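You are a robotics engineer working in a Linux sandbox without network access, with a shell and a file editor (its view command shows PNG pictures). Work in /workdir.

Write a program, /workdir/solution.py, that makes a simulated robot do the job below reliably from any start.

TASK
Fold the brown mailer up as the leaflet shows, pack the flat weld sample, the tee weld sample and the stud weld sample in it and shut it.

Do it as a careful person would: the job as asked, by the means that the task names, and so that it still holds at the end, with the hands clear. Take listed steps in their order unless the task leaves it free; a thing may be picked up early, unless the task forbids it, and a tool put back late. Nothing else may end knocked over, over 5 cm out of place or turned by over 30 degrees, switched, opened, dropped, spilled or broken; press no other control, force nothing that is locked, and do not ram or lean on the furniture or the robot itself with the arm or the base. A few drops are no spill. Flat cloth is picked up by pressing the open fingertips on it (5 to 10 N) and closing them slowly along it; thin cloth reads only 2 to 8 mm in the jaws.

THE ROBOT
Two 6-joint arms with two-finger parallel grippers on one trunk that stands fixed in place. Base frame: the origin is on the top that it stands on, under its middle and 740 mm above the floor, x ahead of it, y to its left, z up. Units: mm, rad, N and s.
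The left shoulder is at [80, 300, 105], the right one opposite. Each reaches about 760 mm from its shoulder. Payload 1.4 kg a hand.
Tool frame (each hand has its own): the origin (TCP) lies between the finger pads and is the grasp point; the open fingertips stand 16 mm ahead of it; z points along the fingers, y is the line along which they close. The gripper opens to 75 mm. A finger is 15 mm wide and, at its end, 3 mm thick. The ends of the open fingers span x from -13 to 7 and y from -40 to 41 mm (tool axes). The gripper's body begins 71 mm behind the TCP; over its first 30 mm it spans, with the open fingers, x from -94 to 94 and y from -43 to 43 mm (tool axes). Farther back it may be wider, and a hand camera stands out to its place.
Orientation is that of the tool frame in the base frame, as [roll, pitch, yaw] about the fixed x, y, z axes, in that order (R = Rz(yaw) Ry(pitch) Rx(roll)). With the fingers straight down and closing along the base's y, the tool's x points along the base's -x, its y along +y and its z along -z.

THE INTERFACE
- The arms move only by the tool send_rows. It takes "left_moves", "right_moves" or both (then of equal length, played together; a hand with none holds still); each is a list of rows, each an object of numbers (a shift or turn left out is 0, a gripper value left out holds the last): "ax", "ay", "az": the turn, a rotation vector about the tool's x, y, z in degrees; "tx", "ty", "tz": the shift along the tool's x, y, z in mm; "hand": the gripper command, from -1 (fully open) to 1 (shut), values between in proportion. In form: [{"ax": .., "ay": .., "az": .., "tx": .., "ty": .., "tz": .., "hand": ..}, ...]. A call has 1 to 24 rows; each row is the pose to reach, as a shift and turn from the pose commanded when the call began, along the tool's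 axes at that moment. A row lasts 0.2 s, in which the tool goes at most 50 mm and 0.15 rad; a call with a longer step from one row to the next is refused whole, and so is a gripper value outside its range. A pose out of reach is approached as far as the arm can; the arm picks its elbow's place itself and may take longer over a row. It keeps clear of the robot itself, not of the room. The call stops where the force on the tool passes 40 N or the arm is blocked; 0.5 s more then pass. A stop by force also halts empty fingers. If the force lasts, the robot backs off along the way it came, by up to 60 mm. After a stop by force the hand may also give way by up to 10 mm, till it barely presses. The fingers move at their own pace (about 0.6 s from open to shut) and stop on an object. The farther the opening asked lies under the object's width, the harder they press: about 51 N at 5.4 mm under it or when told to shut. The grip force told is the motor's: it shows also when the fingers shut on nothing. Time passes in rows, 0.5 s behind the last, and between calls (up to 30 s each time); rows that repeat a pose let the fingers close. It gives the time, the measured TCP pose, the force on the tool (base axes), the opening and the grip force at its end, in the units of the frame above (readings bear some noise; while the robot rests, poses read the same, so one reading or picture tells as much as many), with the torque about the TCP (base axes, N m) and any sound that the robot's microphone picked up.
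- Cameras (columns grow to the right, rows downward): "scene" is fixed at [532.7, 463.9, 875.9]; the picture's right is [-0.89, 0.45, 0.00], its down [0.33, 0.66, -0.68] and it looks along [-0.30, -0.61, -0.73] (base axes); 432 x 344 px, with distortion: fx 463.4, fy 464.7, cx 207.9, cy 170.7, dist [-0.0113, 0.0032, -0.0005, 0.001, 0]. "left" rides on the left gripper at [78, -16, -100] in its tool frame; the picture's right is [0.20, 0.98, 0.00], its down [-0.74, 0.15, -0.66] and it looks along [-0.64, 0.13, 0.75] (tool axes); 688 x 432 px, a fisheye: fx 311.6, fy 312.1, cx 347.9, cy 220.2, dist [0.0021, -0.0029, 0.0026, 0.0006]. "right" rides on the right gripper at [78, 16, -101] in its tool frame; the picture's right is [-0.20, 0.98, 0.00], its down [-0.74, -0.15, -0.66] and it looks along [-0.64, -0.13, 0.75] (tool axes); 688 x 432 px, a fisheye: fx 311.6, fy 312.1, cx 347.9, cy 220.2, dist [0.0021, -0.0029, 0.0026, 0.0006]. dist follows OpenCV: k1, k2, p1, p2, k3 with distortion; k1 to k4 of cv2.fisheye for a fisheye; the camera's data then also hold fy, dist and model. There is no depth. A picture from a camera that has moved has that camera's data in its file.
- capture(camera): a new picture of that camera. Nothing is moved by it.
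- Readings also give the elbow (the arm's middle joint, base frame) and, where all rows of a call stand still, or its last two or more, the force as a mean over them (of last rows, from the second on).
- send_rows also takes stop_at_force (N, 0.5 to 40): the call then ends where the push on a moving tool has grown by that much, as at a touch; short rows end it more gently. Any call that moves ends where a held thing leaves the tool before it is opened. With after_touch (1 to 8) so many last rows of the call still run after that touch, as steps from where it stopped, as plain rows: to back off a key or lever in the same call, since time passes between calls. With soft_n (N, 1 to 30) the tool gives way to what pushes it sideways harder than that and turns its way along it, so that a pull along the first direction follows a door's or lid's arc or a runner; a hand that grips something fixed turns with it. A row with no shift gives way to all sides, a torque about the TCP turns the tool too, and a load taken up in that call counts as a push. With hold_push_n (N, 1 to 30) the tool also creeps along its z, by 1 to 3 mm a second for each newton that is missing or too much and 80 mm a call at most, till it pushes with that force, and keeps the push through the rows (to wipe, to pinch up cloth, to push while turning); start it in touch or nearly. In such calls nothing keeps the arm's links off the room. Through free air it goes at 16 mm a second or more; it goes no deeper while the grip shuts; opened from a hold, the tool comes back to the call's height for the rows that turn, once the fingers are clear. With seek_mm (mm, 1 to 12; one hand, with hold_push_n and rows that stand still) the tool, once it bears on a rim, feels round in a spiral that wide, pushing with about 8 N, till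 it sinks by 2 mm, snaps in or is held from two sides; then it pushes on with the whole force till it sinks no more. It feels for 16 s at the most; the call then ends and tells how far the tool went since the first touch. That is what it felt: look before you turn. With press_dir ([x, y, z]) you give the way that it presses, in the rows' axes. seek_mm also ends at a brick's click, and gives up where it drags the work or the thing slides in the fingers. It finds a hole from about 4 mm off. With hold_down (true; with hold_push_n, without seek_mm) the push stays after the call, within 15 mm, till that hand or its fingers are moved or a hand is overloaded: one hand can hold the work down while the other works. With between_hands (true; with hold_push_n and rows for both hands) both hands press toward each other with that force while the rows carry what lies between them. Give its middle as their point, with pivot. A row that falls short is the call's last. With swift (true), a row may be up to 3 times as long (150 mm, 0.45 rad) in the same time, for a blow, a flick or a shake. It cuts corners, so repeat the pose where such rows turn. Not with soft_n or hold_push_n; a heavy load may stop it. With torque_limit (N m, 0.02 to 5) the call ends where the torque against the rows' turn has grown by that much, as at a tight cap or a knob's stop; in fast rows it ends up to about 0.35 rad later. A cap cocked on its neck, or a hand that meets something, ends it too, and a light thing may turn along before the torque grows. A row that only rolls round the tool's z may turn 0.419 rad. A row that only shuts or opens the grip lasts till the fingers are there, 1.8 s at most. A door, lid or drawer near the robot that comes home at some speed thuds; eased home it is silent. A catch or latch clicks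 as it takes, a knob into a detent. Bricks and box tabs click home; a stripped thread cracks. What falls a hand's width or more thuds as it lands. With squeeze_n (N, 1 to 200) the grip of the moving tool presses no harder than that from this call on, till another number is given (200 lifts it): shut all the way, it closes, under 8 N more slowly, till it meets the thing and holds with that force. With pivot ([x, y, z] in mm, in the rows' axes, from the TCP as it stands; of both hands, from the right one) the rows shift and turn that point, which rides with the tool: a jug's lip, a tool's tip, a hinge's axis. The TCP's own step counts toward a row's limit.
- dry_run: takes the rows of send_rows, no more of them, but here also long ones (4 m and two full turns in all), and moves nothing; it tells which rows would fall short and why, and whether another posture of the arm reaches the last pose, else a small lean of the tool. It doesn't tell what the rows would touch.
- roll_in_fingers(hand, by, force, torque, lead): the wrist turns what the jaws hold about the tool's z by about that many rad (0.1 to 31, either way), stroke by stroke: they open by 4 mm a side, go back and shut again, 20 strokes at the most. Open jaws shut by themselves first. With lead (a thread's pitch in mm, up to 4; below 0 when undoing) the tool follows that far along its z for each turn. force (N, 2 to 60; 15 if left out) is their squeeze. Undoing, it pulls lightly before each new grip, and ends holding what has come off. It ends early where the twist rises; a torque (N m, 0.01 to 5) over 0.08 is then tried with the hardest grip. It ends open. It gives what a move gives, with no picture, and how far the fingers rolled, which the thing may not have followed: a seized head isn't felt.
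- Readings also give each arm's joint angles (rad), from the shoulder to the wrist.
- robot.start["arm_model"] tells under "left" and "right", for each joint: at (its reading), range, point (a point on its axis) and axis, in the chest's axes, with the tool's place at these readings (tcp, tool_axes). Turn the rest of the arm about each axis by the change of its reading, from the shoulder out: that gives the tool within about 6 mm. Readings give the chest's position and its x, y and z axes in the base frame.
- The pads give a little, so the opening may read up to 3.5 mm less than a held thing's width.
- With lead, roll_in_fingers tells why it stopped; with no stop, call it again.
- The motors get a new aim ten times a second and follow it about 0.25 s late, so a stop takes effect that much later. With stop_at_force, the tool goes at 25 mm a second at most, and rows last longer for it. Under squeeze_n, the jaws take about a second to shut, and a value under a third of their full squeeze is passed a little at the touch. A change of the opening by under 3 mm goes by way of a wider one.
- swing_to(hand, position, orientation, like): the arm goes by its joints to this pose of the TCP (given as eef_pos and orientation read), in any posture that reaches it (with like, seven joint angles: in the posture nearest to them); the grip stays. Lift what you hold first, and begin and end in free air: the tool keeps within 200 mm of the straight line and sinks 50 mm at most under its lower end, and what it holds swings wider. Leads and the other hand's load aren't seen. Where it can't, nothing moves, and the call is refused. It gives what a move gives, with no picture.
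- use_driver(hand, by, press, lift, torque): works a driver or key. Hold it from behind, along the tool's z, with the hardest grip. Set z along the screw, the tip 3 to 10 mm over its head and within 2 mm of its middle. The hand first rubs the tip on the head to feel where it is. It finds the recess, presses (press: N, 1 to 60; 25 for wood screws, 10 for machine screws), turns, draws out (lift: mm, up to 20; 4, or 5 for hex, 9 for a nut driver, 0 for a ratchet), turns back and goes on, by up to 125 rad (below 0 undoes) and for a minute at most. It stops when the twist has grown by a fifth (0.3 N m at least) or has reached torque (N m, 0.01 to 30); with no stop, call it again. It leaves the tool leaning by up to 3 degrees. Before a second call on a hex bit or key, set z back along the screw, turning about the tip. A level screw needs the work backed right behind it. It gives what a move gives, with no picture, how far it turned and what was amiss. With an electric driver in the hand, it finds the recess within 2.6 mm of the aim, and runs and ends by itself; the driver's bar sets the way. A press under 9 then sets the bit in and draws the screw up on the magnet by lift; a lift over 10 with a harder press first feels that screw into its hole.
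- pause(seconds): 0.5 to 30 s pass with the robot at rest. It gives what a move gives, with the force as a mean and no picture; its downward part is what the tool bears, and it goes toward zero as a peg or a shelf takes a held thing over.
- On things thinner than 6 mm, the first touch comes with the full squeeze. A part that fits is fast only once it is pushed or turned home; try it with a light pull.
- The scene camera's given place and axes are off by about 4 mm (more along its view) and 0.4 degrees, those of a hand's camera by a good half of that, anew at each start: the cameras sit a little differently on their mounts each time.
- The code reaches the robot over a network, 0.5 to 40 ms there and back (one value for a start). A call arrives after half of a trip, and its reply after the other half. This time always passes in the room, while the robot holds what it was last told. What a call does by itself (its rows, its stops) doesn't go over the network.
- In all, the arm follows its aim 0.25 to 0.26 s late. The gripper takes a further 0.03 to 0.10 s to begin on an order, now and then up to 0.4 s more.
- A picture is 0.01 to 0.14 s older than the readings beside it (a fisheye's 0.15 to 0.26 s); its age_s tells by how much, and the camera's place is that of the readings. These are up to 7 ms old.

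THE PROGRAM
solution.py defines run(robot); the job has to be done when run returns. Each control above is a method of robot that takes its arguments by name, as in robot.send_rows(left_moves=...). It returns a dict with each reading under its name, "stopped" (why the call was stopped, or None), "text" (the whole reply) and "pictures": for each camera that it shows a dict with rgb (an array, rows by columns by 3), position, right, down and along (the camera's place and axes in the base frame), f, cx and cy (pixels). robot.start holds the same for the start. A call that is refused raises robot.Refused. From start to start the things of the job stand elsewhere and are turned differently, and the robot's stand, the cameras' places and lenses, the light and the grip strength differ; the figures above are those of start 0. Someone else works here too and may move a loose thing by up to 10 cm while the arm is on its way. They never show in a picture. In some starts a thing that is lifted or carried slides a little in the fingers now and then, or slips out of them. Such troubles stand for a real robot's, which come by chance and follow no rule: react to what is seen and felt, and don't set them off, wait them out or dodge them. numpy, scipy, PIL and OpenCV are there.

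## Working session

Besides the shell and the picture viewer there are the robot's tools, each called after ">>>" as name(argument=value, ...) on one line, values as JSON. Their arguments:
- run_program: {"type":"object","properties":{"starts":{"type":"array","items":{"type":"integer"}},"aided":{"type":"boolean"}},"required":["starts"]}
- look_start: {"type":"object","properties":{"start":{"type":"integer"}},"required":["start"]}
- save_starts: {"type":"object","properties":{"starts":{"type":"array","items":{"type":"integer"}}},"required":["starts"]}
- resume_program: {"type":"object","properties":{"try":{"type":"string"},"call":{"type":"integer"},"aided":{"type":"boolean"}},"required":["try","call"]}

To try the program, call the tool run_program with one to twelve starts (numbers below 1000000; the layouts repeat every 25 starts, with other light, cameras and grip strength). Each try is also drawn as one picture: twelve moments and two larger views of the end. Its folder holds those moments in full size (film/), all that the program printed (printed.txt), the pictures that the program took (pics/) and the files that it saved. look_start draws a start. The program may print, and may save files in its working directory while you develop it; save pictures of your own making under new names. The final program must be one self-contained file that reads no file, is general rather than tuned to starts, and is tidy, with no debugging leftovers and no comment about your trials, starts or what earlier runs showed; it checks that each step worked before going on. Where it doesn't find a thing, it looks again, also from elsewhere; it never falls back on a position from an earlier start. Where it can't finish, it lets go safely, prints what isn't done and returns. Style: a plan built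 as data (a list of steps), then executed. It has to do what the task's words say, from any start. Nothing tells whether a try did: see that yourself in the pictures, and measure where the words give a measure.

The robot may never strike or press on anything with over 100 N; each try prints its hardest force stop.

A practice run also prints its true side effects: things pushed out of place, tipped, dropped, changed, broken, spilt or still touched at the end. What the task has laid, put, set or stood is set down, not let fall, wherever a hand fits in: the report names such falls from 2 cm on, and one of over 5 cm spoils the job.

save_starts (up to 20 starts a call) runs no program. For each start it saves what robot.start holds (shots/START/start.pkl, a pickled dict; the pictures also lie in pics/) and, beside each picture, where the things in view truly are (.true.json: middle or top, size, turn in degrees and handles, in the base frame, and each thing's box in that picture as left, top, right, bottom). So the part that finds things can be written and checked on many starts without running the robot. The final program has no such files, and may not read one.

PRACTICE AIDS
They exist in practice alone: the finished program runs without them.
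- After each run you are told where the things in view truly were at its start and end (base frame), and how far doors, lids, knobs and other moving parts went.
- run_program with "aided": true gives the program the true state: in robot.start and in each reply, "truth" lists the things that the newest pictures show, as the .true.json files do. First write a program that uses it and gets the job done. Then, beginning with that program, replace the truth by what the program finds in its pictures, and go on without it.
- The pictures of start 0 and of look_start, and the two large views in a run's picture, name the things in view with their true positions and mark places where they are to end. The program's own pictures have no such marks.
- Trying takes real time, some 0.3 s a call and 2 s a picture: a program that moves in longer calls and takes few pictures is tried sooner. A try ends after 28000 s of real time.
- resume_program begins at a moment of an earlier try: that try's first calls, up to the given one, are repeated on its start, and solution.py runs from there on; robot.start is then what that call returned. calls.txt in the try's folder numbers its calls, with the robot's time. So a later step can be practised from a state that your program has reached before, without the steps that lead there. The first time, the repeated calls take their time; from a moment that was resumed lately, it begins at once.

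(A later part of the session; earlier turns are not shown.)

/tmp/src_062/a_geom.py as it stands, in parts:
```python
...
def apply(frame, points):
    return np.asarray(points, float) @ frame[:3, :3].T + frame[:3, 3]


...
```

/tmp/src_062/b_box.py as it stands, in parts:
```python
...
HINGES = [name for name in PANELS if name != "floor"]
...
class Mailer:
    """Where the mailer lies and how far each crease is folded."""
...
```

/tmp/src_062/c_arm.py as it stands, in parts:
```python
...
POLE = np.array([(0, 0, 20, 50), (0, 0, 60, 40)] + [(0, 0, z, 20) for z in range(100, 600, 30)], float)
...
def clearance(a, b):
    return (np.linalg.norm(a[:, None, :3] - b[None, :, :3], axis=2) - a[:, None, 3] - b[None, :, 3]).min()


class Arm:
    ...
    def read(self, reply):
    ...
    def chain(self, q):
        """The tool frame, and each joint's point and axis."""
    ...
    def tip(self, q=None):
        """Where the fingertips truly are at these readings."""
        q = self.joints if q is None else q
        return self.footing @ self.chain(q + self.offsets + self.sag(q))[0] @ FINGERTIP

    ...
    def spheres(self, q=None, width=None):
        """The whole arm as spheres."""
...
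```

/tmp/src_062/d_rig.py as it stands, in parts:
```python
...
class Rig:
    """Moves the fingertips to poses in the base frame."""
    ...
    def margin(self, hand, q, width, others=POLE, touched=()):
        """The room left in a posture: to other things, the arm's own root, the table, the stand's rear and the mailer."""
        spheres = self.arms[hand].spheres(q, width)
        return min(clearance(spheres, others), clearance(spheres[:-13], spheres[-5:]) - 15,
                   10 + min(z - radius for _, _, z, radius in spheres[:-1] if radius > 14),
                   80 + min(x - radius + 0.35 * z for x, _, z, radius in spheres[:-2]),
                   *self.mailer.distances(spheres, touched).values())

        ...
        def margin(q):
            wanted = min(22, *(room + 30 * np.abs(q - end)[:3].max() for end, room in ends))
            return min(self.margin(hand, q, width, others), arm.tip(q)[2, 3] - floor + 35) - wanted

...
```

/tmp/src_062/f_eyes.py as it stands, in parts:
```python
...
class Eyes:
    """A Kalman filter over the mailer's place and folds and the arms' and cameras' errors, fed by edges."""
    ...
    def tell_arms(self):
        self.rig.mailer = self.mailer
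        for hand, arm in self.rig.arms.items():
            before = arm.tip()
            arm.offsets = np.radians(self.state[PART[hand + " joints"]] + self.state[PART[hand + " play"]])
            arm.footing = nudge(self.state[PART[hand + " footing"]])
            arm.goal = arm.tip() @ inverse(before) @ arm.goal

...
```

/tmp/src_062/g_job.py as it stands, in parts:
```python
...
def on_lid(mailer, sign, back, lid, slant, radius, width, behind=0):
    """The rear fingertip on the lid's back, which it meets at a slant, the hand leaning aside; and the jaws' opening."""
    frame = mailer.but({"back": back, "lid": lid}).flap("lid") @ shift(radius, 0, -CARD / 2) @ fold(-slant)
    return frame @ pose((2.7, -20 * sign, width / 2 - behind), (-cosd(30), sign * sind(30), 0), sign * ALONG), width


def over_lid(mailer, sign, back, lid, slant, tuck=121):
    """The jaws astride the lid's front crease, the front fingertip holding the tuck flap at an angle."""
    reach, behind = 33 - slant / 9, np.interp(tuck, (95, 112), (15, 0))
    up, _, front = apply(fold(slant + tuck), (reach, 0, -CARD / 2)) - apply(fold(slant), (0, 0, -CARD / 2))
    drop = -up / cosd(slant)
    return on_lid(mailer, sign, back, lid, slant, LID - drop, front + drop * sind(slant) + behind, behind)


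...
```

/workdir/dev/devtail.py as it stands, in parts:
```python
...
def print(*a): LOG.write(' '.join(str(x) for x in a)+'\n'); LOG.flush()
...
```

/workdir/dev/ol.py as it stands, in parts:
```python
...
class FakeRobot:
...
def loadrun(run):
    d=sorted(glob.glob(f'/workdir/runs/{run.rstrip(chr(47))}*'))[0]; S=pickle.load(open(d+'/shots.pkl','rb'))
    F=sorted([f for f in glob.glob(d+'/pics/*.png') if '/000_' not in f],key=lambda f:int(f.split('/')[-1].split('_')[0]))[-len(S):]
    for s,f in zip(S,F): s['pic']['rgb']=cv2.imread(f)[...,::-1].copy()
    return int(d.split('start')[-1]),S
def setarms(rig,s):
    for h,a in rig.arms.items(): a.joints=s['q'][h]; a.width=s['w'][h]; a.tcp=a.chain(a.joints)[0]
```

```bash
cd /workdir && grep -n -A40 "def shut" runs/059*/solution.py | cut -c1-170 | head -60; for r in 056 057 058; do echo "== $r"; sed 's/  */ /g' runs/${r}*/log.txt | cut -c1-130 | tail -22; done
```

```text
1574:    def shut(self, hand, side):
1575-        """Curls the tuck flap over, brings the lid down with it between the jaws and presses the lid home."""
1576-        rig, sign = self.rig, int(side + "1")
1577-
1578-        def curling():
1579-            back, lid, tuck = (self.mailer.angles[name] for name in ("back", "lid", "tuck"))
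1580-            return [over_lid(self.mailer, sign, back, *angles, 33)
1581-                    for angles in np.linspace((lid, min(tuck, 100) - 9), (min(lid, 44), 114), 6)]
1582-
1583-        rig.make_way(hand, [tip for tip, _ in curling()[::5]])
1584-        self.approach(hand, lambda: curling()[0][0] @ shift(z=-40), curling()[0][1], over=curling()[0][0][2, 3] + 25)
1585-        rig.settle(hand)
1586-        rig.move(hand, *zip(*curling()), mm=12, rest=1)
1587-        first = np.clip(self.mailer.angles["lid"], 6, 44)
1588-        down = [over_lid(self.mailer, sign, 90, lid, 114, np.interp(lid, (44, 71), (33, 18)))
1589-                for lid in np.linspace(first, 71, 9)]
1590-        for part in (down[:3], down[3:6], down[6:]):
1591-            rig.move(hand, *zip(*part), push=-4 * UP, mm=10, rest=1)
1592-        rig.settle(hand)
1593-        tip, width = down[-1]
1594-        lid = self.mailer.but({"back": 90, "lid": 71}).flap("lid")
1595-        finger = apply(inverse(lid), tip[:3, 3] + width / 2 * self.mailer.frame[:3, 1])
1596-        home = [rigid(tip[:3, :3], apply(lid @ fold(angle - 71), finger) - 37 * self.mailer.frame[:3, 1])
1597-                for angle in (74, 79, 84, 90)]
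1598-        rig.move(hand, home, 74, push=-8 * UP, mm=6, rest=1)
1599-        rig.move(hand, home[-1:], push=-18 * UP, rest=1)
1600-        rig.wait(15)
1601-        rig.rise(hand, 130)
1602-        self.eyes.expect("back", 91, 1)
1603-        self.eyes.expect("lid", 70, 22)
1604-        self.eyes.expect("tuck", 85, 15)
1605-        self.eyes.disturb(4, 2)
1606-        self.see(hand)
1607-
1608-# ================= DEV =================
1609-import pickle, os
1610-np.set_printoptions(suppress=True, precision=1, linewidth=200)
1611-LOG=open('log.txt','w')
1612-def print(*a): LOG.write(' '.join(str(x) for x in a)+'\n'); LOG.flush()
1613-NAMES={'front wall':'front','back wall':'back','lid':'lid','tuck flap':'tuck'}
1614-for _s,_n in(('+','right'),('-','left')): NAMES.update({f'{_n} lid wing':'wing'+_s,f'{_n} back ear':'back ear'+_s,f'{_n} front ear':'front ear'+_s,f'{_n} outer wall'
== 056
731 l -126,64,129 e 0,-1,0 F -2,2,0 w54.5 
732 l -97,62,107 e 1,-4,0 F -2,5,-1 w54.5 
733 l -76,53,107 e 3,-1,6 F -3,1,1 w57.8 wing-=101 
734 l -61,63,107 e 1,-4,3 F -2,-6,-1 w13.9 M249,-1,-88 wing-=152 tee@-42,-13,12/-90/t0 stud@25,-13,13/178/t0 
735 wait wing-=148
736 l -105,61,107 e 1,2,2 F 0,4,0 w56.4 wing-=88 
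737 l -152,63,144 e 0,8,-1 F 2,-4,0 w56.4 
739 look l 168/177 d 0,2,-1 
== 739 ('fold_wing', 'left', '-') t=1286
740 l -322,91,140 e -1,-1,4 F 0,-1,-3 w56.4 
# route r 29 rows margin 7, 0.8s
742 r 23,-52,90 e 4,-4,2 F 3,-2,-2 w59.7 
744 look r 204/215 d 1,1,-1 
745 r 23,-53,40 e 1,-3,3 F 1,-1,3 w41.9 
746 r 24,-53,40 e 0,0,0 F 3,-1,0 w3.0 
747 r 24,-51,40 e 1,-1,0 F 5,-2,0 w3.0 
748 r 24,-51,40 e 1,-1,1 F 6,-4,0 w2.6 
749 r 23,-53,40 e 1,0,1 F -5,3,0 w2.6 M244,-4,-73 
750 r 23,-53,40 e 0,1,1 F -1,0,-1 w50.5 
751 r 23,-53,90 e -2,3,-1 F -1,0,-2 w50.5 
== 751 ('drag', (240, 0, 290)) t=1311
754 look s 120/138 d -2,1,1 
== 057
752 r 23,-53,200 e 0,1,-1 F 1,0,-3 w50.5 
754 r 35,80,212 e 2,0,0 F -1,0,2 w45.5 
756 look r 141/146 d -1,0,0 
757 r 19,60,154 e -1,-5,2 F 1,7,4 w34.0 lid=2 tuck=108 
758 r 19,8,138 e -3,2,6 F 1,5,6 w32.7 back=91 lid=16 
759 r 20,-12,114 e -3,0,7 F 2,1,4 w32.7 lid=39 
760 r 20,-16,84 e -5,1,9 F 1,-1,6 w52.8 lid=55 tuck=110 wing+=88 
761 r 20,-30,66 e -6,5,8 F 1,0,7 w70.0 lid=75 tuck=75 
762 r 20,-30,66 e -3,3,1 F -1,2,10 w70.0 lid=83 tuck=60 
763 wait tuck=58
764 r 20,-30,74 e -2,4,1 F -2,1,-2 w70.0 lid=77 tuck=61 
765 r 20,-30,130 e -1,6,1 F 0,0,-2 w70.0 lid=52 tuck=67 
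767 look r FAILED 35/171 d -1,0,0 back:82/91 lid:70/52 tuck:92/67 
768 r 42,-30,169 e 1,3,-1 F -1,-1,-3 w70.0 
770 look r FAILED 70/211 d -1,0,0 back:82/91 lid:70/52 tuck:92/67 
772 look s 83/93 d 0,1,0 lid:74/52 tuck:92/67 
774 look r 105/134 d 1,1,0 
== 774 ('shut', 'right', '+') t=1360
777 look s 88/95 d 1,1,0 
== 058
775 r 39,-30,146 e 2,-1,-1 F 1,4,3 w64.7 
777 look r 89/109 d 1,1,0 
778 r 19,-11,103 e 0,-5,1 F -1,-3,2 w46.9 back=84 lid=62 tuck=83 
779 r 19,-11,100 e 2,-6,-3 F 0,-3,2 w45.2 lid=68 
780 r 19,-13,90 e 4,-6,-3 F 0,3,3 w49.2 lid=77 tuck=75 
781 r 19,-13,79 e 3,-6,-2 F 1,2,7 w57.1 lid=86 tuck=60 
782 r 19,-13,79 e 3,-5,-3 F 2,-5,2 w57.1 
783 r 19,-13,79 e 3,-4,-3 F 3,-7,2 w57.4 
784 r 19,-13,79 e 2,-4,-2 F 3,-3,2 w57.4 
785 r 19,-26,66 e 0,9,4 F 7,-2,16 w74.9 
786 r 19,-26,66 e 1,7,0 F 2,-1,18 w74.9 tuck=58 
787 wait lid=88
788 r 19,-26,74 e -3,11,4 F 0,0,-2 w74.2 lid=80 tuck=70 
789 r 19,-26,130 e -3,5,1 F 1,0,-2 w74.2 lid=54 
791 look r 79/135 d -2,4,0 front:88/91 back:91/82 tuck:81/72 
== 791 ('shut', 'right', '+') t=1394
794 look s FAILED 52/77 d -2,4,0 back:91/82 tuck:81/72 
```

```bash
cd /workdir && cat src/b_box.py | sed -n 1,92p; cat > /tmp/g1.py <<'E'
exec(open('/workdir/dev/ol.py').read())
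m=Mailer((0,0,0),{h:(90 if h not in('lid','tuck') else 0) for h in HINGES})
def tips(t,w):
    # tip frame: origin at fingertip? print both fingertips' corners
    return [[apply(t,(x,s*w/2,0)).round(0) for x in (-5.5,5.5)] for s in (-1,1)]
for lid,sl in((28,28),(52,28),(60,28),(73,28)):
    t,w=over_lid(m,1,90,lid,sl); print(lid,sl,round(w,1),t[:3,3],t[:3,2],tips(t,w))
for sl,w in np.linspace((28,34),(73,64),6):
    t,w=on_lid(m,1,90,73,sl,71,w); print(sl,round(w,1),t[:3,3],t[:3,2],tips(t,w))
E
python3 /tmp/g1.py
```

```text
# ---------------------------------------------------------------- the mailer
# Mailer frame: origin under the middle of the floor panel, y toward the lid, z up.

CARD, LID = 3.0, 99.6
OPPOSITE = {"+": "-", "-": "+"}


def mirrored(half):
    return half + [(-x, y) for x, y in reversed(half)]


def make_panels():
    """name: (parent, point on the crease, outward direction, outline), all in the flat blank."""
    ear = [(85, 110.4), (108, 109.2), (133, 95), (133, 59), (129, 54.4), (85, 54.4)]
    panels = {
        "floor": (None, (0, 0), (1, 0), mirrored([(88.2, -51.6), (88.2, 51.5)])),
        "front": ("floor", (0, -51.6), (0, -1), mirrored(
            [(3.5, -104), (8, -107.6), (9.5, -112.8), (86, -112.8), (86, -51.6)])),
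        "back": ("floor", (0, 51.5), (0, 1), mirrored([(86, 51.5), (86, 112.4)])),
        "lid": ("back", (0, 112.4), (0, 1), mirrored([(78.5, 112.4), (78.5, 212)])),
        "tuck": ("lid", (0, 212), (0, 1), mirrored(
            [(73.3, 212), (73.3, 248), (70.6, 258), (63.3, 265.3), (53.3, 268)])),
    }
    for side, sign in (("+", 1), ("-", -1)):
        for name, parent, x, y, outline in (
                ("wing", "lid", 77.1, 171, [(77.1, 115), (92, 119), (104, 127), (118, 141), (129.6, 157),
                                            (129.4, 186), (82, 205), (77.1, 205)]),
                ("back ear", "back", 85, 82, ear),
                ("front ear", "front", 85, -82, [(x, -y) for x, y in ear]),
                ("outer", "floor", 88.2, 0, [(88.2, -52.6), (149.3, -52.6), (149.3, 52.6), (88.2, 52.6)]),
                ("top", "outer" + side, 149.3, 0, [(149.3, -50), (156.2, -50), (156.2, 50), (149.3, 50)]),
                ("inner", "top" + side, 156.2, 0, [(156.2, -49.5), (215.5, -46.5), (215.5, -9), (218.5, -8),
                                                   (218.5, 8), (215.5, 9), (215.5, 46.5), (156.2, 49.5)])):
            panels[name + side] = (parent, (sign * x, y), (sign, 0), [(sign * a, b) for a, b in outline])
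    return panels


PANELS = make_panels()
HULLS = {name: ConvexHull(panel[3]).equations for name, panel in PANELS.items()}
HINGES = [name for name in PANELS if name != "floor"]
# Crease frames: x away from the crease along the flat panel, y along the crease, z out of the inner face.
CREASE = {name: pose((*point, CARD / 2), UP, np.array([*out, 0.0])) for name, (_, point, out, _) in PANELS.items()}


def fold(degrees):
    """A fold about a crease, in that crease's frame."""
    c, s = cosd(degrees), sind(degrees)
    return np.array([[c, 0, -s, 0], [0, 1, 0, 0], [s, 0, c, 0], [0, 0, 0, 1]])


def lineage(name):
    """The creases that a panel hangs on."""
    return [] if name == "floor" else [name] + lineage(PANELS[name][0])


class Mailer:
    """Where the mailer lies and how far each crease is folded."""

    def __init__(self, place=(0, 0, 0), angles=None):
        self.place = np.array(place, float)
        self.angles = dict.fromkeys(HINGES, 0.0) | (angles or {})
        self.frame = planar(*self.place)
        self.moved = {"floor": self.frame}
        for name in HINGES:
            self.moved[name] = self.flap(name) @ inverse(CREASE[name])
        self.panels = np.array(list(self.moved.values()))  # from the flat blank to where each panel now is

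    def but(self, angles):
        return Mailer(self.place, self.angles | angles)

    def crease(self, name):
        """The crease's frame, fixed to the parent panel."""
        return self.moved[PANELS[name][0]] @ CREASE[name]

    def flap(self, name):
        """The crease's frame, fixed to the panel itself."""
        return self.crease(name) @ fold(self.angles[name])

    def distances(self, spheres, touched=()):
        """How far spheres (x, y, z, radius) stay from each raised panel that doesn't hang on a touched crease."""
        out = {}
        for name, frame in self.moved.items():
            if name in self.raised and not set(lineage(name)) & set(touched):
                flat = apply(inverse(frame), spheres[:, :3])
                beside = (flat[:, :2] @ HULLS[name][:, :2].T + HULLS[name][:, 2]).max(1).clip(0)
                out[name] = (np.hypot(beside, flat[:, 2] - CARD / 2) - spheres[:, 3]).min() - CARD / 2
        return out

    @cached_property
    def raised(self):
        return {name for name, frame in self.moved.items() if max(PANELS[name][3] @ frame[2, :2]) + frame[2, 3] > 12}
28 28 31.6 [ 20.    3.9 128.2] [-0.5 -0.  -0.9] [[array([ 25., -12., 125.]), array([ 15., -12., 131.])], [array([ 25.,  20., 125.]), array([ 15.,  20., 131.])]]
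52 28 31.6 [ 20.  -18.8 103.1] [-0.5  0.4 -0.8] [[array([ 25., -32.,  94.]), array([ 15., -34.,  99.])], [array([ 25.,  -3., 107.]), array([ 15.,  -5., 112.])]]
60 28 31.6 [ 20.  -23.8  92.9] [-0.5  0.5 -0.7] [[array([ 25., -36.,  82.]), array([ 15., -39.,  87.])], [array([25., -9., 99.]), array([ 15., -12., 104.])]]
73 28 31.6 [ 20.  -28.7  75.2] [-0.5  0.6 -0.6] [[array([ 25., -38.,  62.]), array([ 15., -42.,  66.])], [array([ 25., -16.,  84.]), array([ 15., -19.,  88.])]]
28.0 34.0 [ 20.  -29.9  74.5] [-0.5  0.6 -0.6] [[array([ 25., -40.,  61.]), array([ 15., -44.,  64.])], [array([ 25., -16.,  85.]), array([ 15., -20.,  88.])]]
37.0 40.0 [ 20.  -33.7  75. ] [-0.5  0.5 -0.7] [[array([ 25., -48.,  61.]), array([ 15., -52.,  65.])], [array([ 25., -16.,  85.]), array([ 15., -19.,  89.])]]
46.0 46.0 [ 20.  -37.7  76.6] [-0.5  0.4 -0.8] [[array([ 25., -57.,  64.]), array([ 15., -59.,  69.])], [array([ 25., -16.,  85.]), array([ 15., -18.,  89.])]]
55.0 52.0 [ 20.  -41.5  79.1] [-0.5  0.3 -0.8] [[array([ 25., -65.,  68.]), array([ 15., -67.,  74.])], [array([ 25., -16.,  85.]), array([ 15., -18.,  90.])]]
64.0 58.0 [ 20.  -45.   82.7] [-0.5  0.1 -0.9] [[array([ 25., -73.,  75.]), array([ 15., -74.,  81.])], [array([ 25., -16.,  85.]), array([ 15., -17.,  90.])]]
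73.0 64.0 [ 20.  -48.   87.3] [-0.5 -0.  -0.9] [[array([ 25., -80.,  85.]), array([ 15., -80.,  90.])], [array([ 25., -16.,  85.]), array([ 15., -16.,  90.])]]
```

```bash
cd /workdir && cat src/c_arm.py
```

```text
# ---------------------------------------------------------------- the arms
# All hand poses are those of the point between the fingertips, with the tool's axes.

JOINTS = [0, 1, 3, 4, 5, 6]
FINGERTIP = shift(1.5, 0, 16)
HALF_TURN = turn(UP, 180)
STRAIGHT_ELBOW = 0.45
STIFFNESS = np.array([300, 450, 450, 11, 12, 11.0])  # N m / rad, of the joints' servos
FLEX = np.array([0, 0.5, 0, 10, 10, 10]) / 1000  # rad / N m, unseen by the motors
POLE = np.array([(0, 0, 20, 50), (0, 0, 60, 40)] + [(0, 0, z, 20) for z in range(100, 600, 30)], float)


def hand_spheres(width, side):
    """The hand as spheres (x, y, z, radius) in the tool frame."""
    spheres = [(-80, 0, -102, 15), (10, 4 * side, -118, 8), (35, 8 * side, -113, 8), (58, 12 * side, -108, 8),
               (81, 16 * side, -103, 16)]
    spheres += [(-44, 0, z, 31) for z in (-110, -140, -172)] + [(x, 0, -76, 18) for x in (-5, -42, -78)]
    for sign in (-1, 1):
        spheres += [(x, sign * max(32, width / 2 + 20), -74, 17) for x in (-5, -42, -78)]
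        spheres += [(x, sign * (width / 2 + r - 2), z, r) for x, z, r in (
            (4, 13, 3), (-2, 13, 3), (3, 5, 4), (-7, 5, 4), (2, -7, 6), (-15, -7, 6), (0, -24, 9), (-26, -24, 9),
            (-3, -45, 13), (-28, -45, 13), (-50, -50, 11))]
    return np.array(spheres, float)


def clearance(a, b):
    return (np.linalg.norm(a[:, None, :3] - b[None, :, :3], axis=2) - a[:, None, 3] - b[None, :, 3]).min()


class Arm:
    """One arm's kinematics, with the errors of its joints and its footing that the pictures have shown."""

    def __init__(self, start, name):
        model, chest = start["arm_model"][name], np.array(start["chest position"])
        self.name, self.side = name, 1 if name == "right" else -1
        self.home = np.array(model["at"])[JOINTS]
        self.range = np.array(model["range"])[JOINTS]
        self.range[2, 0] = STRAIGHT_ELBOW
        self.points = np.array(model["point"])[JOINTS] + chest
        self.axes = np.array([unit(axis) for axis in np.array(model["axis"])[JOINTS]])
        u, _, v = np.linalg.svd(np.array(model["tool_axes"]).T)
        self.tool = rigid(u @ v, np.array(model["tcp"]) + chest)
        self.foot = self.points[0] * (1, 1, 0)
        self.offsets, self.footing = np.zeros(6), np.eye(4)
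        self.trim, self.load = np.zeros(6), POLE[:0]
        self.joints = self.home
        self.read(start)
        self.commanded, self.goal = self.tcp, self.tip()

    def read(self, reply):
        name = self.name
        self.tcp = rigid(Rotation.from_euler("xyz", reply[name + "_orientation"]).as_matrix(),
                         reply[name + "_eef_pos"])
        self.joints = self.solve(self.tcp, np.array(reply[name + "_joint angles"])[JOINTS])[0]
        self.width = reply[name + "_width"]
        self.gripping = self.width > 1 and reply[name + "_finger_force"] > 3
        self.force = np.array(reply[name + "_contact_force"])

    def chain(self, q):
        """The tool frame, and each joint's point and axis."""
        matrix, offset, points, axes = np.eye(3), np.zeros(3), [], []
        for point, axis, angle in zip(self.points, self.axes, q - self.home):
            points.append(matrix @ point + offset)
            axes.append(matrix @ axis)
            matrix = matrix @ rotation(axis * angle)
            offset = points[-1] - matrix @ point
        return rigid(matrix, offset) @ self.tool, np.array(points), np.array(axes)

    def solve(self, tcp, q, slack=0.4, stiff=200):
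        """Joint angles near q, and up to some slack past their ends, for a tool frame; and the error left."""
        low, high = self.range[:, 0] - slack, self.range[:, 1] + slack
        low[2] = self.range[2, 0]
        for _ in range(60):
            now, points, axes = self.chain(q)
            error = np.r_[tcp[:3, 3] - now[:3, 3], stiff * turn_of(tcp[:3, :3] @ now[:3, :3].T)]
            jacobian = np.vstack([np.cross(axes, now[:3, 3] - points).T, stiff * axes.T])
            free = np.ones(6, bool)
            for _ in range(2):
                step = (jacobian * free).T @ np.linalg.solve(jacobian * free @ jacobian.T + 9 * np.eye(6), error)
                free &= ~((q <= low) & (step < 0) | (q >= high) & (step > 0))
            if np.abs(step).max() < 1e-4:
                break
            q = np.clip(q + step * min(1, 0.4 / np.abs(step).max()), low, high)
        return q, error

    def within(self, q):
        return np.clip(q, self.range[:, 0] + 0.012, self.range[:, 1] - 0.012)

    def sag(self, q):
        """How far the links' weight bends the joints beyond their readings."""
        tcp, points, axes = self.chain(q)
        masses = ((1.3, points[1:3].mean(0), 2), (1.0, points[2:4].mean(0), 3), (0.45, points[3:5].mean(0), 4),
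                  (0.4, points[5], 5), (0.8, apply(tcp, (-35, 0, -80)), 6))
        torque = np.zeros(6)
        for mass, middle, n in masses:
            torque[:n] -= 9.81e-3 * mass * np.cross(axes[:n], middle - points[:n])[:, 2]
        return FLEX * torque

    def tip(self, q=None):
        """Where the fingertips truly are at these readings."""
        q = self.joints if q is None else q
        return self.footing @ self.chain(q + self.offsets + self.sag(q))[0] @ FINGERTIP

    def readings_for(self, tip):
        """The readings at which the fingertips are at a pose, and the room left to the joints' ends."""
        tcp, q = inverse(self.footing) @ tip @ inverse(FINGERTIP), self.home.copy()
        away = tcp[:3, 3] - 200 * tcp[:3, 2] - self.points[0]
        q[0] = self.axes[0, 2] * np.arctan2(away[1], away[0])
        now, _, axes = self.chain(q)
        q[5] = np.clip(turn_of(tcp[:3, :3] @ now[:3, :3].T) @ axes[5], -2, 2)
        q, error = self.solve(tcp, q)
        q = q - self.offsets - self.sag(q)
        return q, min(*(q - self.range[:, 0]), *(self.range[:, 1] - q), 0.5 - np.linalg.norm(error) / 2)

    def nearest(self, tip, q):
        """Readings near q for a pose, the hand leaning where a joint is at its end; and how far they miss it."""
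        bend = self.offsets + self.sag(q)
        true = copy(self)
        true.home, true.tool = self.home - bend, self.tool @ FINGERTIP
        q, error = true.solve(inverse(self.footing) @ tip, self.within(q), -0.012, 15)
        return q, np.linalg.norm(error[:3])

    def aside(self, degrees):
        """A pose in the air, with the arm swung outward by an angle."""
        out = apply(turn(UP, -degrees * self.side), AHEAD)
        return pose(self.foot + 270 * out + 140 * UP, 0.2 * out - UP, -out)

    def lean_for(self, q, point, force):
        """How far the command has to lead the joints for the hand to push with a force at a point."""
        _, points, axes = self.chain(q)
        return np.cross(axes, point - points) @ force / 1000 / STIFFNESS

    def spheres(self, q=None, width=None):
        """The whole arm as spheres."""
        tcp, points, axes = self.chain((self.joints if q is None else q) + self.offsets)
        tcp, points = self.footing @ tcp, apply(self.footing, points)
        hand = np.vstack([self.load, hand_spheres(self.width if width is None else width, self.side)])
        motor = axes[4] * np.sign((points[4] - points[5]) @ axes[4])
        wrist = points[4] - motor * ((points[4] - points[5]) @ motor)
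        links = [(*(wrist + 55 * motor), 34), (*(wrist + 82 * motor), 34), (*points[3], 46),
                 (*((points[3] + wrist + 50 * motor) / 2), 36), (*points[2], 48)]
        links += [(*(points[2] + (points[3] - points[2]) * part), 38) for part in (0.2, 0.4, 0.6, 0.8)]
        links += [(*(points[1] + (points[2] - points[1]) * part), 36) for part in (0.8, 0.6, 0.4, 0.2)]
        links += [(*points[1], 48), (*points[0][:2], 40, 45)]
        return np.vstack([np.c_[apply(tcp, hand[:, :3]), hand[:, 3]], links])
```

```bash
cd /workdir && sed 's/  */ /g' runs/062_start11/log.txt | cut -c1-130 | sed -n 1,120p; sed 's/  */ /g' runs/062_start1/log.txt | cut -c1-130 | sed -n 30,42p
```

```text
1 wait M199,-210,92
== 2 0 find the mailer t=1
5 look r s184 d 0,-2,0 
5 samples flat 0.73 d3,0,-3
8 look r s234 d 0,-1,0 
8 samples 
11 look r s283 d 1,0,0 
11 samples 
== 11 1 aim the right hand t=16
15 look l s292 d 1,1,0 
15 samples flat 0.50 d-157,-603,-35
19 look l s257 d 1,1,0 
19 samples flat 0.79 d3,3,-1 tee 0.55 d1,4,-2
22 look l s341 d 0,-1,0 
22 samples 
25 look l s286 d 0,0,0 
25 samples tee 0.46 d81,-730,138
== 25 2 aim the left hand t=40
31 samples flat 0.78 d0,2,-1 stud 0.86 d1,2,-1 tee 0.70 d0,3,-4
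32 r 370,44,32 e -1,0,1 F 0,-1,2 w64.0/0 flat:187,112,9/-73/t0 
33 r 370,44,32 e -1,0,1 F -1,-1,2 w64.0/0 flat:190,107,9/-72/t0 
Trying to clear the flat sample away: the flat sample isn't in the right hand.
TROUBLE recover
38 look s s245 d 0,-1,0 
44 look l s306 d 0,0,0 
48 look r s160 d 0,-1,0 
== 48 recovered t=87
53 samples tee 0.71 d-1,3,-4 stud 0.86 d-1,2,-1
57 samples flat 0.62 d-139,362,72
62 samples 
66 samples flat 0.86 d0,6,-1 tee 0.69 d-1,3,-6 stud 0.61 d4,4,-6
72 samples flat 0.88 d1,1,1 stud 0.84 d2,1,-1 tee 0.54 d2,1,-2
77 r 312,-5,24 e 2,-1,-2 F 3,0,-7 w29.8/58 flat:192,109,23/-71/t0 
78 r 312,-5,32 e 4,-1,-1 F 4,-1,-2 w29.8/58 flat:193,112,33/-71/t1 
79 r 312,-5,48 e 7,-1,-2 F -8,1,-4 w29.8/58 flat:194,114,48/-71/t1 
81 r -298,21,48 e 1,2,-1 F 1,0,0 w0.0/44 flat:241,-485,9/59/t0 STOP stopped in row 11 (right hand): the held thing left the tool; 
Trying to clear the flat sample away: the flat sample isn't in the right hand.
TROUBLE recover
86 look s s204 d 0,-1,0 
91 look l s319 d 0,-1,0 
95 look r s156 d 0,-1,0 
== 95 recovered t=168
100 samples tee 0.58 d1,1,-2 stud 0.78 d1,0,-3
104 samples stud 0.51 d2,-8,1
108 samples flat 0.62 d-314,954,-59
112 samples flat 0.84 d-1,1,1
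116 samples flat 0.86 d1,2,1
121 r -269,-37,24 e 0,-1,-2 F 0,-1,-7 w29.8/59 flat:240,-486,25/60/t0 
122 r -269,-37,32 e -1,0,-4 F 1,1,-6 w29.8/58 flat:240,-487,32/60/t1 
123 r -269,-37,48 e -2,-1,-4 F -2,1,-6 w29.8/59 flat:240,-488,48/60/t1 
124 r -316,60,48 e 1,0,-1 F 2,1,-6 w29.8/58 flat:139,-529,50/21/t1 
127 r -316,60,14 e 1,-1,1 F 0,-1,0 w29.8/58 flat:140,-529,19/21/t0 
128 r -316,60,4 e 2,0,1 F 0,-1,7 w29.8/58 flat:140,-528,9/20/t0 
== 130 3 clear the flat sample away t=216
134 samples tee 0.61 d-1,-1,-2
139 l 357,-64,24 e -2,-2,-2 F 0,-1,-4 w9.3/58 tee:265,156,26/126/t1 
140 l 357,-64,32 e -2,-3,-3 F 0,0,-5 w9.3/59 tee:265,156,33/126/t1 
141 l 357,-64,48 e -2,-2,-3 F 0,0,-5 w9.3/59 tee:264,156,50/126/t1 
142 l 604,-41,48 e 1,-1,0 F 2,-3,0 w9.3/59 tee:214,407,52/-146/t0 
143 l 604,-41,44 e 0,2,1 F 1,-3,1 w9.3/58 tee:211,404,49/-146/t0 
145 l 604,-41,14 e -1,1,1 F 0,1,2 w9.3/58 tee:212,405,19/-145/t0 
146 l 604,-41,4 e 0,1,1 F 0,0,5 w9.3/59 tee:212,405,9/-145/t0 
== 148 4 clear the tee sample away t=241
152 samples 
156 samples flat 0.66 d-1,-1,-1
160 samples stud 0.80 d4,1,-1 tee 0.49 d-465,-475,-55
164 samples stud 0.80 d-1,-2,-1
169 l 367,190,27 e -4,3,-3 F 4,-2,-2 w12.0/59 stud:-7,140,27/-94/t1 
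170 l 367,190,35 e -4,2,-4 F 0,1,-4 w12.0/59 stud:-7,140,34/-94/t1 
171 l 367,190,48 e -3,2,-3 F -1,0,-4 w12.0/59 stud:-7,140,48/-94/t1 
Trying to clear the stud sample away: there is no clear way for the left hand.
TROUBLE recover
 [('left hand out of reach, approached as far as the arm can', "row 2 (row 2: the arm would meet the robot's body; short by 19.0 m
172 l 367,190,100 e -3,1,-22 F 0,0,-3 w12.0/59 stud:-6,141,81/-94/t1 STOP row 2 (row 2: the arm would meet the robot's body; short
 [('left hand out of reach, approached as far as the arm can', "row 1 (row 1: the arm would meet the robot's body; short by 22.0 m
173 l 367,190,100 e -2,1,-21 F 1,0,-5 w11.9/58 STOP row 1 (row 1: the arm would meet the robot's body; short by 22.0 mm and 0.017 
174 l 367,190,19 e 6,-4,5 F 1,0,2 w12.0/59 stud:-1,150,27/-94/t1 
175 l 367,190,7 e 2,0,2 F 1,0,2 w12.0/58 stud:-4,145,13/-94/t0 
181 look s s237 d 0,-1,0 
Trying to clear the stud sample away: there is no clear way for the left hand.
TROUBLE recover
185 look s s235 d 0,-1,0 
# route l 30 rows margin 9, 1.7s
190 look l s301 d 0,-1,0 
194 look r s158 d 0,-1,0 
== 194 recovered t=308
 [('the left forearm leant on something, up to 5 N', '')]
 [('the left forearm leant on something, up to 5 N', '')]
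200 samples stud 0.82 d-1,-3,0 tee 0.54 d-473,-477,71
 [('left hand out of reach, approached as far as the arm can', "row 1 (row 1: the arm would meet the robot's body; short by 21.0 m
201 l 366,195,33 e 8,3,45 F 0,0,3 w47.0/0 STOP row 1 (row 1: the arm would meet the robot's body; short by 21.0 mm and 0.0 rad)
 [('left hand out of reach, approached as far as the arm can', "row 1 (row 1: the arm would meet the robot's body; short by 10.0 m
202 l 365,191,6 e 8,7,73 F 0,0,3 w47.0/0 STOP row 1 (row 1: the arm would meet the robot's body; short by 10.0 mm and 0.0 rad)
 [('the left forearm leant on something, up to 9 N', '')]
Trying to clear the stud sample away: the stud sample isn't in the left hand.
TROUBLE recover
 [('the left forearm leant on something, up to 9 N', '')]
206 look s s103 d 1,-1,0 
 [('the left forearm leant on something, up to 7 N', '')]
212 look l s299 d 0,-1,0 
216 look r s166 d 0,-1,0 
== 216 recovered t=346
 [('left hand out of reach, approached as far as the arm can', "row 22 (row 22: the arm would meet the robot's body; short by 4.0 
218 l 366,201,90 e -5,5,2 F 7,-3,2 w46.6/0 STOP row 22 (row 22: the arm would meet the robot's body; short by 4.0 mm and 0.035 rad
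 [('left hand out of reach, approached as far as the arm can', "row 1 (row 1: the arm would meet the robot's body; short by 18.0 m
219 l 366,201,75 e -4,4,18 F 5,-4,4 w46.6/0 STOP row 1 (row 1: the arm would meet the robot's body; short by 18.0 mm and 0.07 rad)
 [('the left forearm leant on something, up to 9 N', '')]
221 samples tee 0.52 d-474,-468,52 stud 0.86 d-1,-3,0
 [('left hand out of reach, approached as far as the arm can', "row 1 (row 1: the arm would meet the robot's body; short by 19.0 m
222 l 366,195,33 e -4,10,59 F 5,-2,6 w46.6/0 STOP row 1 (row 1: the arm would meet the robot's body; short by 19.0 mm and 0.017 ra
 [('left hand out of reach, approached as far as the arm can', "row 1 (row 1: the arm would meet the robot's body; short by 11.0 m
223 l 365,191,6 e -3,14,87 F 5,-2,6 w46.6/0 STOP row 1 (row 1: the arm would meet the robot's body; short by 11.0 mm and 0.0 rad)
 [('the left forearm leant on something, up to 11 N', '')]
Trying to clear the stud sample away: the stud sample isn't in the left hand.
== 224 GAVE UP 5 t=359
 [('the left forearm leant on something, up to 11 N', '')]
70 r 315,79,33 e 2,0,-4 F -7,0,-7 w29.8/59 flat:297,98,31/-63/t0 
71 r 315,79,48 e 2,0,-3 F -5,0,-6 w29.8/59 flat:297,98,47/-63/t0 
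72 r -182,-147,48 e 1,4,-1 F 0,-5,-3 w29.8/58 flat:268,-448,52/-125/t1 
74 r -182,-147,45 e -1,1,0 F 1,0,-3 w29.8/59 flat:270,-450,50/-124/t1 
75 r -182,-147,15 e -1,1,2 F 1,0,0 w29.8/59 flat:270,-450,22/-124/t1 
76 r -182,-147,5 e 1,0,0 F -1,0,0 w29.8/58 flat:270,-451,10/-124/t1 
== 78 3 clear the flat sample away t=135
82 samples tee 0.61 d1,-1,5
83 r 205,126,32 e -1,2,1 F 0,0,2 w43.8/0 tee:185,-18,9/146/t0 
Trying to clear the tee sample away: the tee sample isn't in the right hand.
TROUBLE recover
89 look s s191 d 0,2,0 
94 look l s318 d 1,1,0 
```

View /workdir/runs/062_start11/film.png

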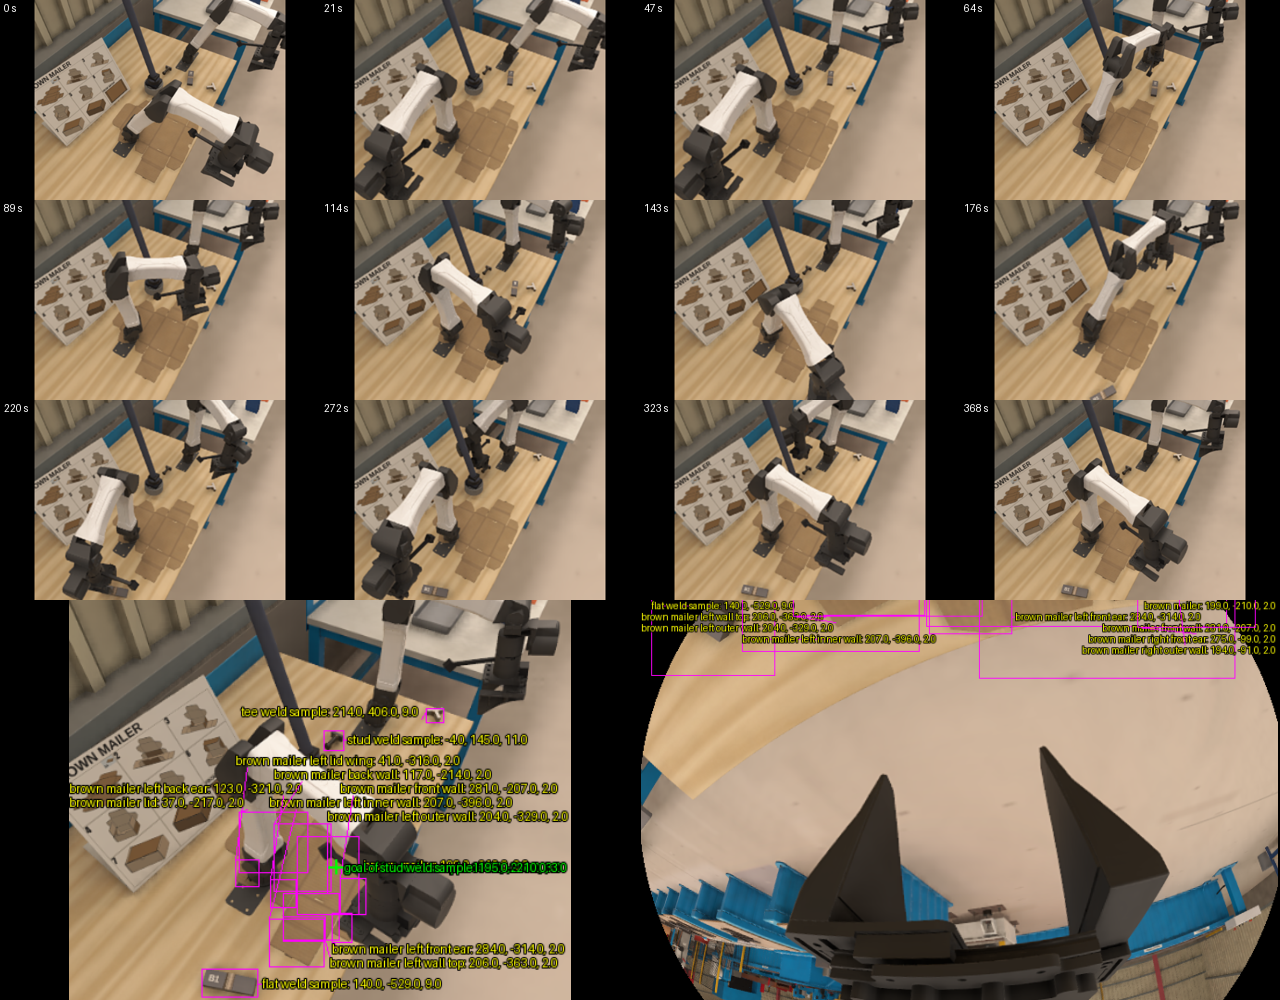

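```bash
cd /workdir && cat > /tmp/g2.py <<'E'
exec(open('/workdir/dev/ol.py').read())
st,S=loadrun('062_start11')
rig=Rig(FakeRobot(11)); eyes=Eyes(rig)
for s in S:
    if s['call'] in (164,200,221):
        setarms(rig,s); eyes.state=s['prior'][0]; eyes.tell_arms(); a=rig.arms['left']
        print(s['call'],np.degrees(a.joints),a.tip()[:3,3],a.tip()[:3,2]*10,a.tip()[:3,0]*10)
        sp=a.spheres(); d=np.linalg.norm(sp[:,None,:3]-POLE[None,:,:3],axis=2)-sp[:,None,3]-POLE[None,:,3]
        print(np.c_[sp,d.min(1)][np.argsort(d.min(1))[:5]], np.argsort(d.min(1))[:5]-len(sp))
        print(a.chain(a.joints)[1]); print('self',clearance(sp[:-13],sp[-5:]), rig.margin('left',a.joints,47))
print(np.degrees(a.range))
E
python3 /tmp/g2.py
```

```text
164 [122.9  -8.6 121.1  76.6 103.   28.7] [-17.1 155.9  76.4] [ 2.8 -0.2 -9.6] [ 0.7 10.   0. ]
[[  -6.    75.3  175.    17.    40. ]
 [ -48.1   78.5  164.9   18.    54.2]
 [ -55.5   76.9  189.8   15.    59.9]
 [ -77.   105.5  325.    46.    65.4]
 [-100.1   68.4  244.1   34.    67.4]] [-27 -44 -54 -13 -15]
[[ 60.1 299.9  64.2]
 [ 49.3 283.1 105.1]
 [ 70.5 316.2 366.2]
 [-64.6 106.7 327.8]
 [-79.5  83.7 248.5]
 [-48.7 116.8 220.8]]
self 65.67393983445002 15.516757153259903
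200 [115.3 -12.7 122.8  74.9  96.   21.1] [-11.6 156.8  78.9] [ 1.4  0.1 -9.9] [ 0.6 10.   0.2]
[[-75.1  36.3 253.3  34.   29.5]
 [-63.6  60.6 255.   34.   34. ]
 [ 13.8  74.1 173.   17.   39.4]
 [-29.5  76.9 168.8  18.   44.8]
 [-52.3  85.4 294.   36.   45.1]] [-14 -15 -27 -44 -12]
[[ 60.1 299.9  64.2]
 [ 51.6 281.8 105.1]
 [ 76.3 334.3 362.7]
 [-30.8 107.6 334.8]
 [-44.8  77.8 257.5]
 [-23.3 114.6 226.1]]
self 56.12321660364937 29.494022314524003
221 [115.1 -14.  119.8  75.3  95.7  21.9] [-18.5 145.1  92.8] [ 1.1 -0.5 -9.9] [ 0.5 10.  -0.4]
[[-75.2  34.7 276.1  34.   28.9]
 [ 11.1  68.4 190.7  17.   32.3]
 [-63.6  59.1 276.   34.   33. ]
 [-32.1  70.3 187.9  18.   39.3]
 [-35.   69.6 213.8  15.   43.1]] [-14 -27 -15 -44 -54]
[[ 60.1 299.9  64.2]
 [ 51.6 281.8 105.1]
 [ 78.7 339.6 361.3]
 [-28.3 111.4 352.1]
 [-44.5  76.9 277.3]
 [-24.2 111.8 243. ]]
self 66.64279720623995 28.878191524393515
[[-148.   173. ]
 [ -88.   118. ]
 [  25.8  175. ]
 [ -88.    88. ]
 [   2.   178. ]
 [-118.   118. ]]
```

```bash
cd /workdir && cat dev/fake2 | head -80
```

```text
#!/usr/bin/env python3
# fake2 start [run call]: offline pass of solution.py with a perfect robot and blind eyes; prints margins per step
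import sys,os,pickle,json,glob,numpy as np
os.makedirs('/tmp/fake',exist_ok=True); os.chdir('/tmp/fake')
G={'__name__':'x'}; exec(compile(open('/workdir/solution.py').read(),'solution.py','exec'),G); globals().update({k:v for k,v in G.items() if k not in('print','__name__')})
n=int(sys.argv[1]); st=pickle.load(open(f'/workdir/shots/{n%25}/start.pkl','rb')); T={}
for f in glob.glob(f'/workdir/shots/{n%25}/pics/*.true.json'):
    t=json.load(open(f)); T.update({x['name']:x for x in (t if isinstance(t,list) else t['things'])})
st['truth']=list(T.values())
class R:
    Refused=Exception
    def __init__(s):
        s.start=st; s.a={h:Arm(st,h) for h in HANDS}; s.clock=0; s.pics=0; s.reset()
        if len(sys.argv)>2:
            m=[m for m in pickle.load(open(glob.glob(f'/workdir/runs/{sys.argv[2]}*/marks.pkl')[0],'rb')) if m['calls']==int(sys.argv[3])][-1]
            for h in HANDS: s.a[h].__dict__.update(m['arms'][h])
            s.clock=m['clock']; s.start=dict(st,**s.reply()); s.start.pop('truth')
    def reset(s): s.w=dict(gap=999,pole=999,table=999,short=0)
    def reply(s):
        r=dict(clock=s.clock,stopped=None,text='')
        for h,a in s.a.items():
            q=np.zeros(7); q[JOINTS]=a.joints; t=a.chain(a.joints)[0]
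            r.update({h+'_eef_pos':t[:3,3],h+'_orientation':Rotation.from_matrix(t[:3,:3]).as_euler('xyz'),h+'_joint angles':q,h+'_width':a.width,h+'_contact_force':np.zeros(3),h+'_wrist_torque':np.zeros(3),h+'_finger_force':50*(a.width<=MINW[0]+.01 and a.width>1)})
        return r
    def send_rows(s,left_moves=None,right_moves=None,**o):
        M={h:m for h,m in(('left',left_moves),('right',right_moves)) if m}; c0={h:s.a[h].commanded for h in M}
        for i in range(len(list(M.values())[0])):
            for h in M:
                a=s.a[h]; m=M[h][i]; t=c0[h]@rigid(rotation(np.radians([m['ax'],m['ay'],m['az']])),[m['tx'],m['ty'],m['tz']]); d=apart(a.commanded,t); assert d[0]<=50 and d[1]<8.59,d
                a.commanded=t; q=a.solve(t,a.joints)[0]; a.joints=np.clip(q,a.range[:,0],a.range[:,1]); s.w['short']=max(s.w['short'],np.degrees(abs(q-a.joints).max()))
                if 'hand' in m: a.width=max(MINW[0]*(a.width>=MINW[0]),37.5*(1-m['hand']))+(9 if 14==o.get('squeeze_n') else 0)
                a.offsets=JOB[0].rig.arms[h].offsets; S=a.spheres(); s.w['pole']=min(s.w['pole'],clearance(S,POLE)); Z=S[:-2][S[:-2,3]>7]; s.w['table']=min(s.w['table'],(Z[:,2]-Z[:,3]).min())
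            s.w['gap']=min(s.w['gap'],clearance(s.a['left'].spheres(),s.a['right'].spheres())); s.clock+=.2
        s.clock+=.5; return s.reply()
    def pause(s,seconds): s.clock+=seconds; return s.reply()
    def capture(s,camera): s.pics+=1; return dict(pictures=st['pictures'])
MINW=[2.5]
def withw(name,w):
    f=getattr(Job,name,None)
    def g(*a):
        MINW[0]=w; r=f(*a); MINW[0]=2.5; return r
    if f: setattr(Job,name,g)
withw('roll_in',9); withw('pinch_side',9)
_pick=Job.pick
def pick(s,hand,name): MINW[0]=SAMPLES[name][0]-1; return _pick(s,hand,name)
Job.pick=pick
_sd=Job.set_down
def sd(s,hand,name,goal):
    _sd(s,hand,name,goal); MINW[0]=2.5
Job.set_down=sd
def places(s):
    out={}
    for k in SAMPLES:
        t=T.get(k+' weld sample',dict(centre=[150,600],yaw=0)); out[k]=(1,s.sample(k) or (*t['centre'][:2],t['yaw']+(90 if k=='tee' else 0)))
    return out
Eyes.samples_in=lambda s,p:places(s); Eyes.plan=lambda *a:None; Eyes.glance=lambda *a:None; Eyes.sample_inside=lambda s,k:None
def note(s):
    s.table[:]=-1; s.table[(-100+420)//5:(320+420)//5,(-700+720)//5:((435 if n%25 in(11,17,23) else 700)+720)//5]=1
    s.table[(15+420)//5:(110+420)//5,(190+720)//5:(410+720)//5]=-1
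    for k,v in places(s).items(): s.sightings[k]=[v]
Eyes.note_table=note; Eyes.unaimed=lambda *a:False
_seat=Job.seat
def seat(s,*a): _seat(s,*a); s.rig.sounds.append('click')
Job.seat=seat
_cw=Job.curl_wing
def cw(s,h,side): _cw(s,h,side); s.eyes.expect('wing'+side,89,1); s.eyes.tell_arms()
Job.curl_wing=cw
_ee=Eyes.expect_either; NL=[0]
def ee(s,*c):
    if 'lid' in c[0]:
        NL[0]+=1; c=[c[0] if NL[0]<=2*int(os.environ.get('RETRY',0)) else c[2] if NL[0]==2+2*int(os.environ.get('RETRY',0)) else c[1]]
    _ee(s,*(c[::-1] if len(c[0])==3 and 'lid' not in c[0] else c)); s.cases=[]
Eyes.expect_either=ee
JOB=[]; _init=Job.__init__
def init(s,r): _init(s,r); JOB.append(s)
Job.__init__=init; r=R()
def look(s,cam,*a,**k): r.pics+=1; Dev.truth=s.mailer; s.tell_arms(); return True
def locate(s,*a): s.state[:3]=Dev.truth.place; return True
Eyes.look=look; Eyes.locate=locate; Eyes.fit=lambda *a:True
_prise=Job.prise
```

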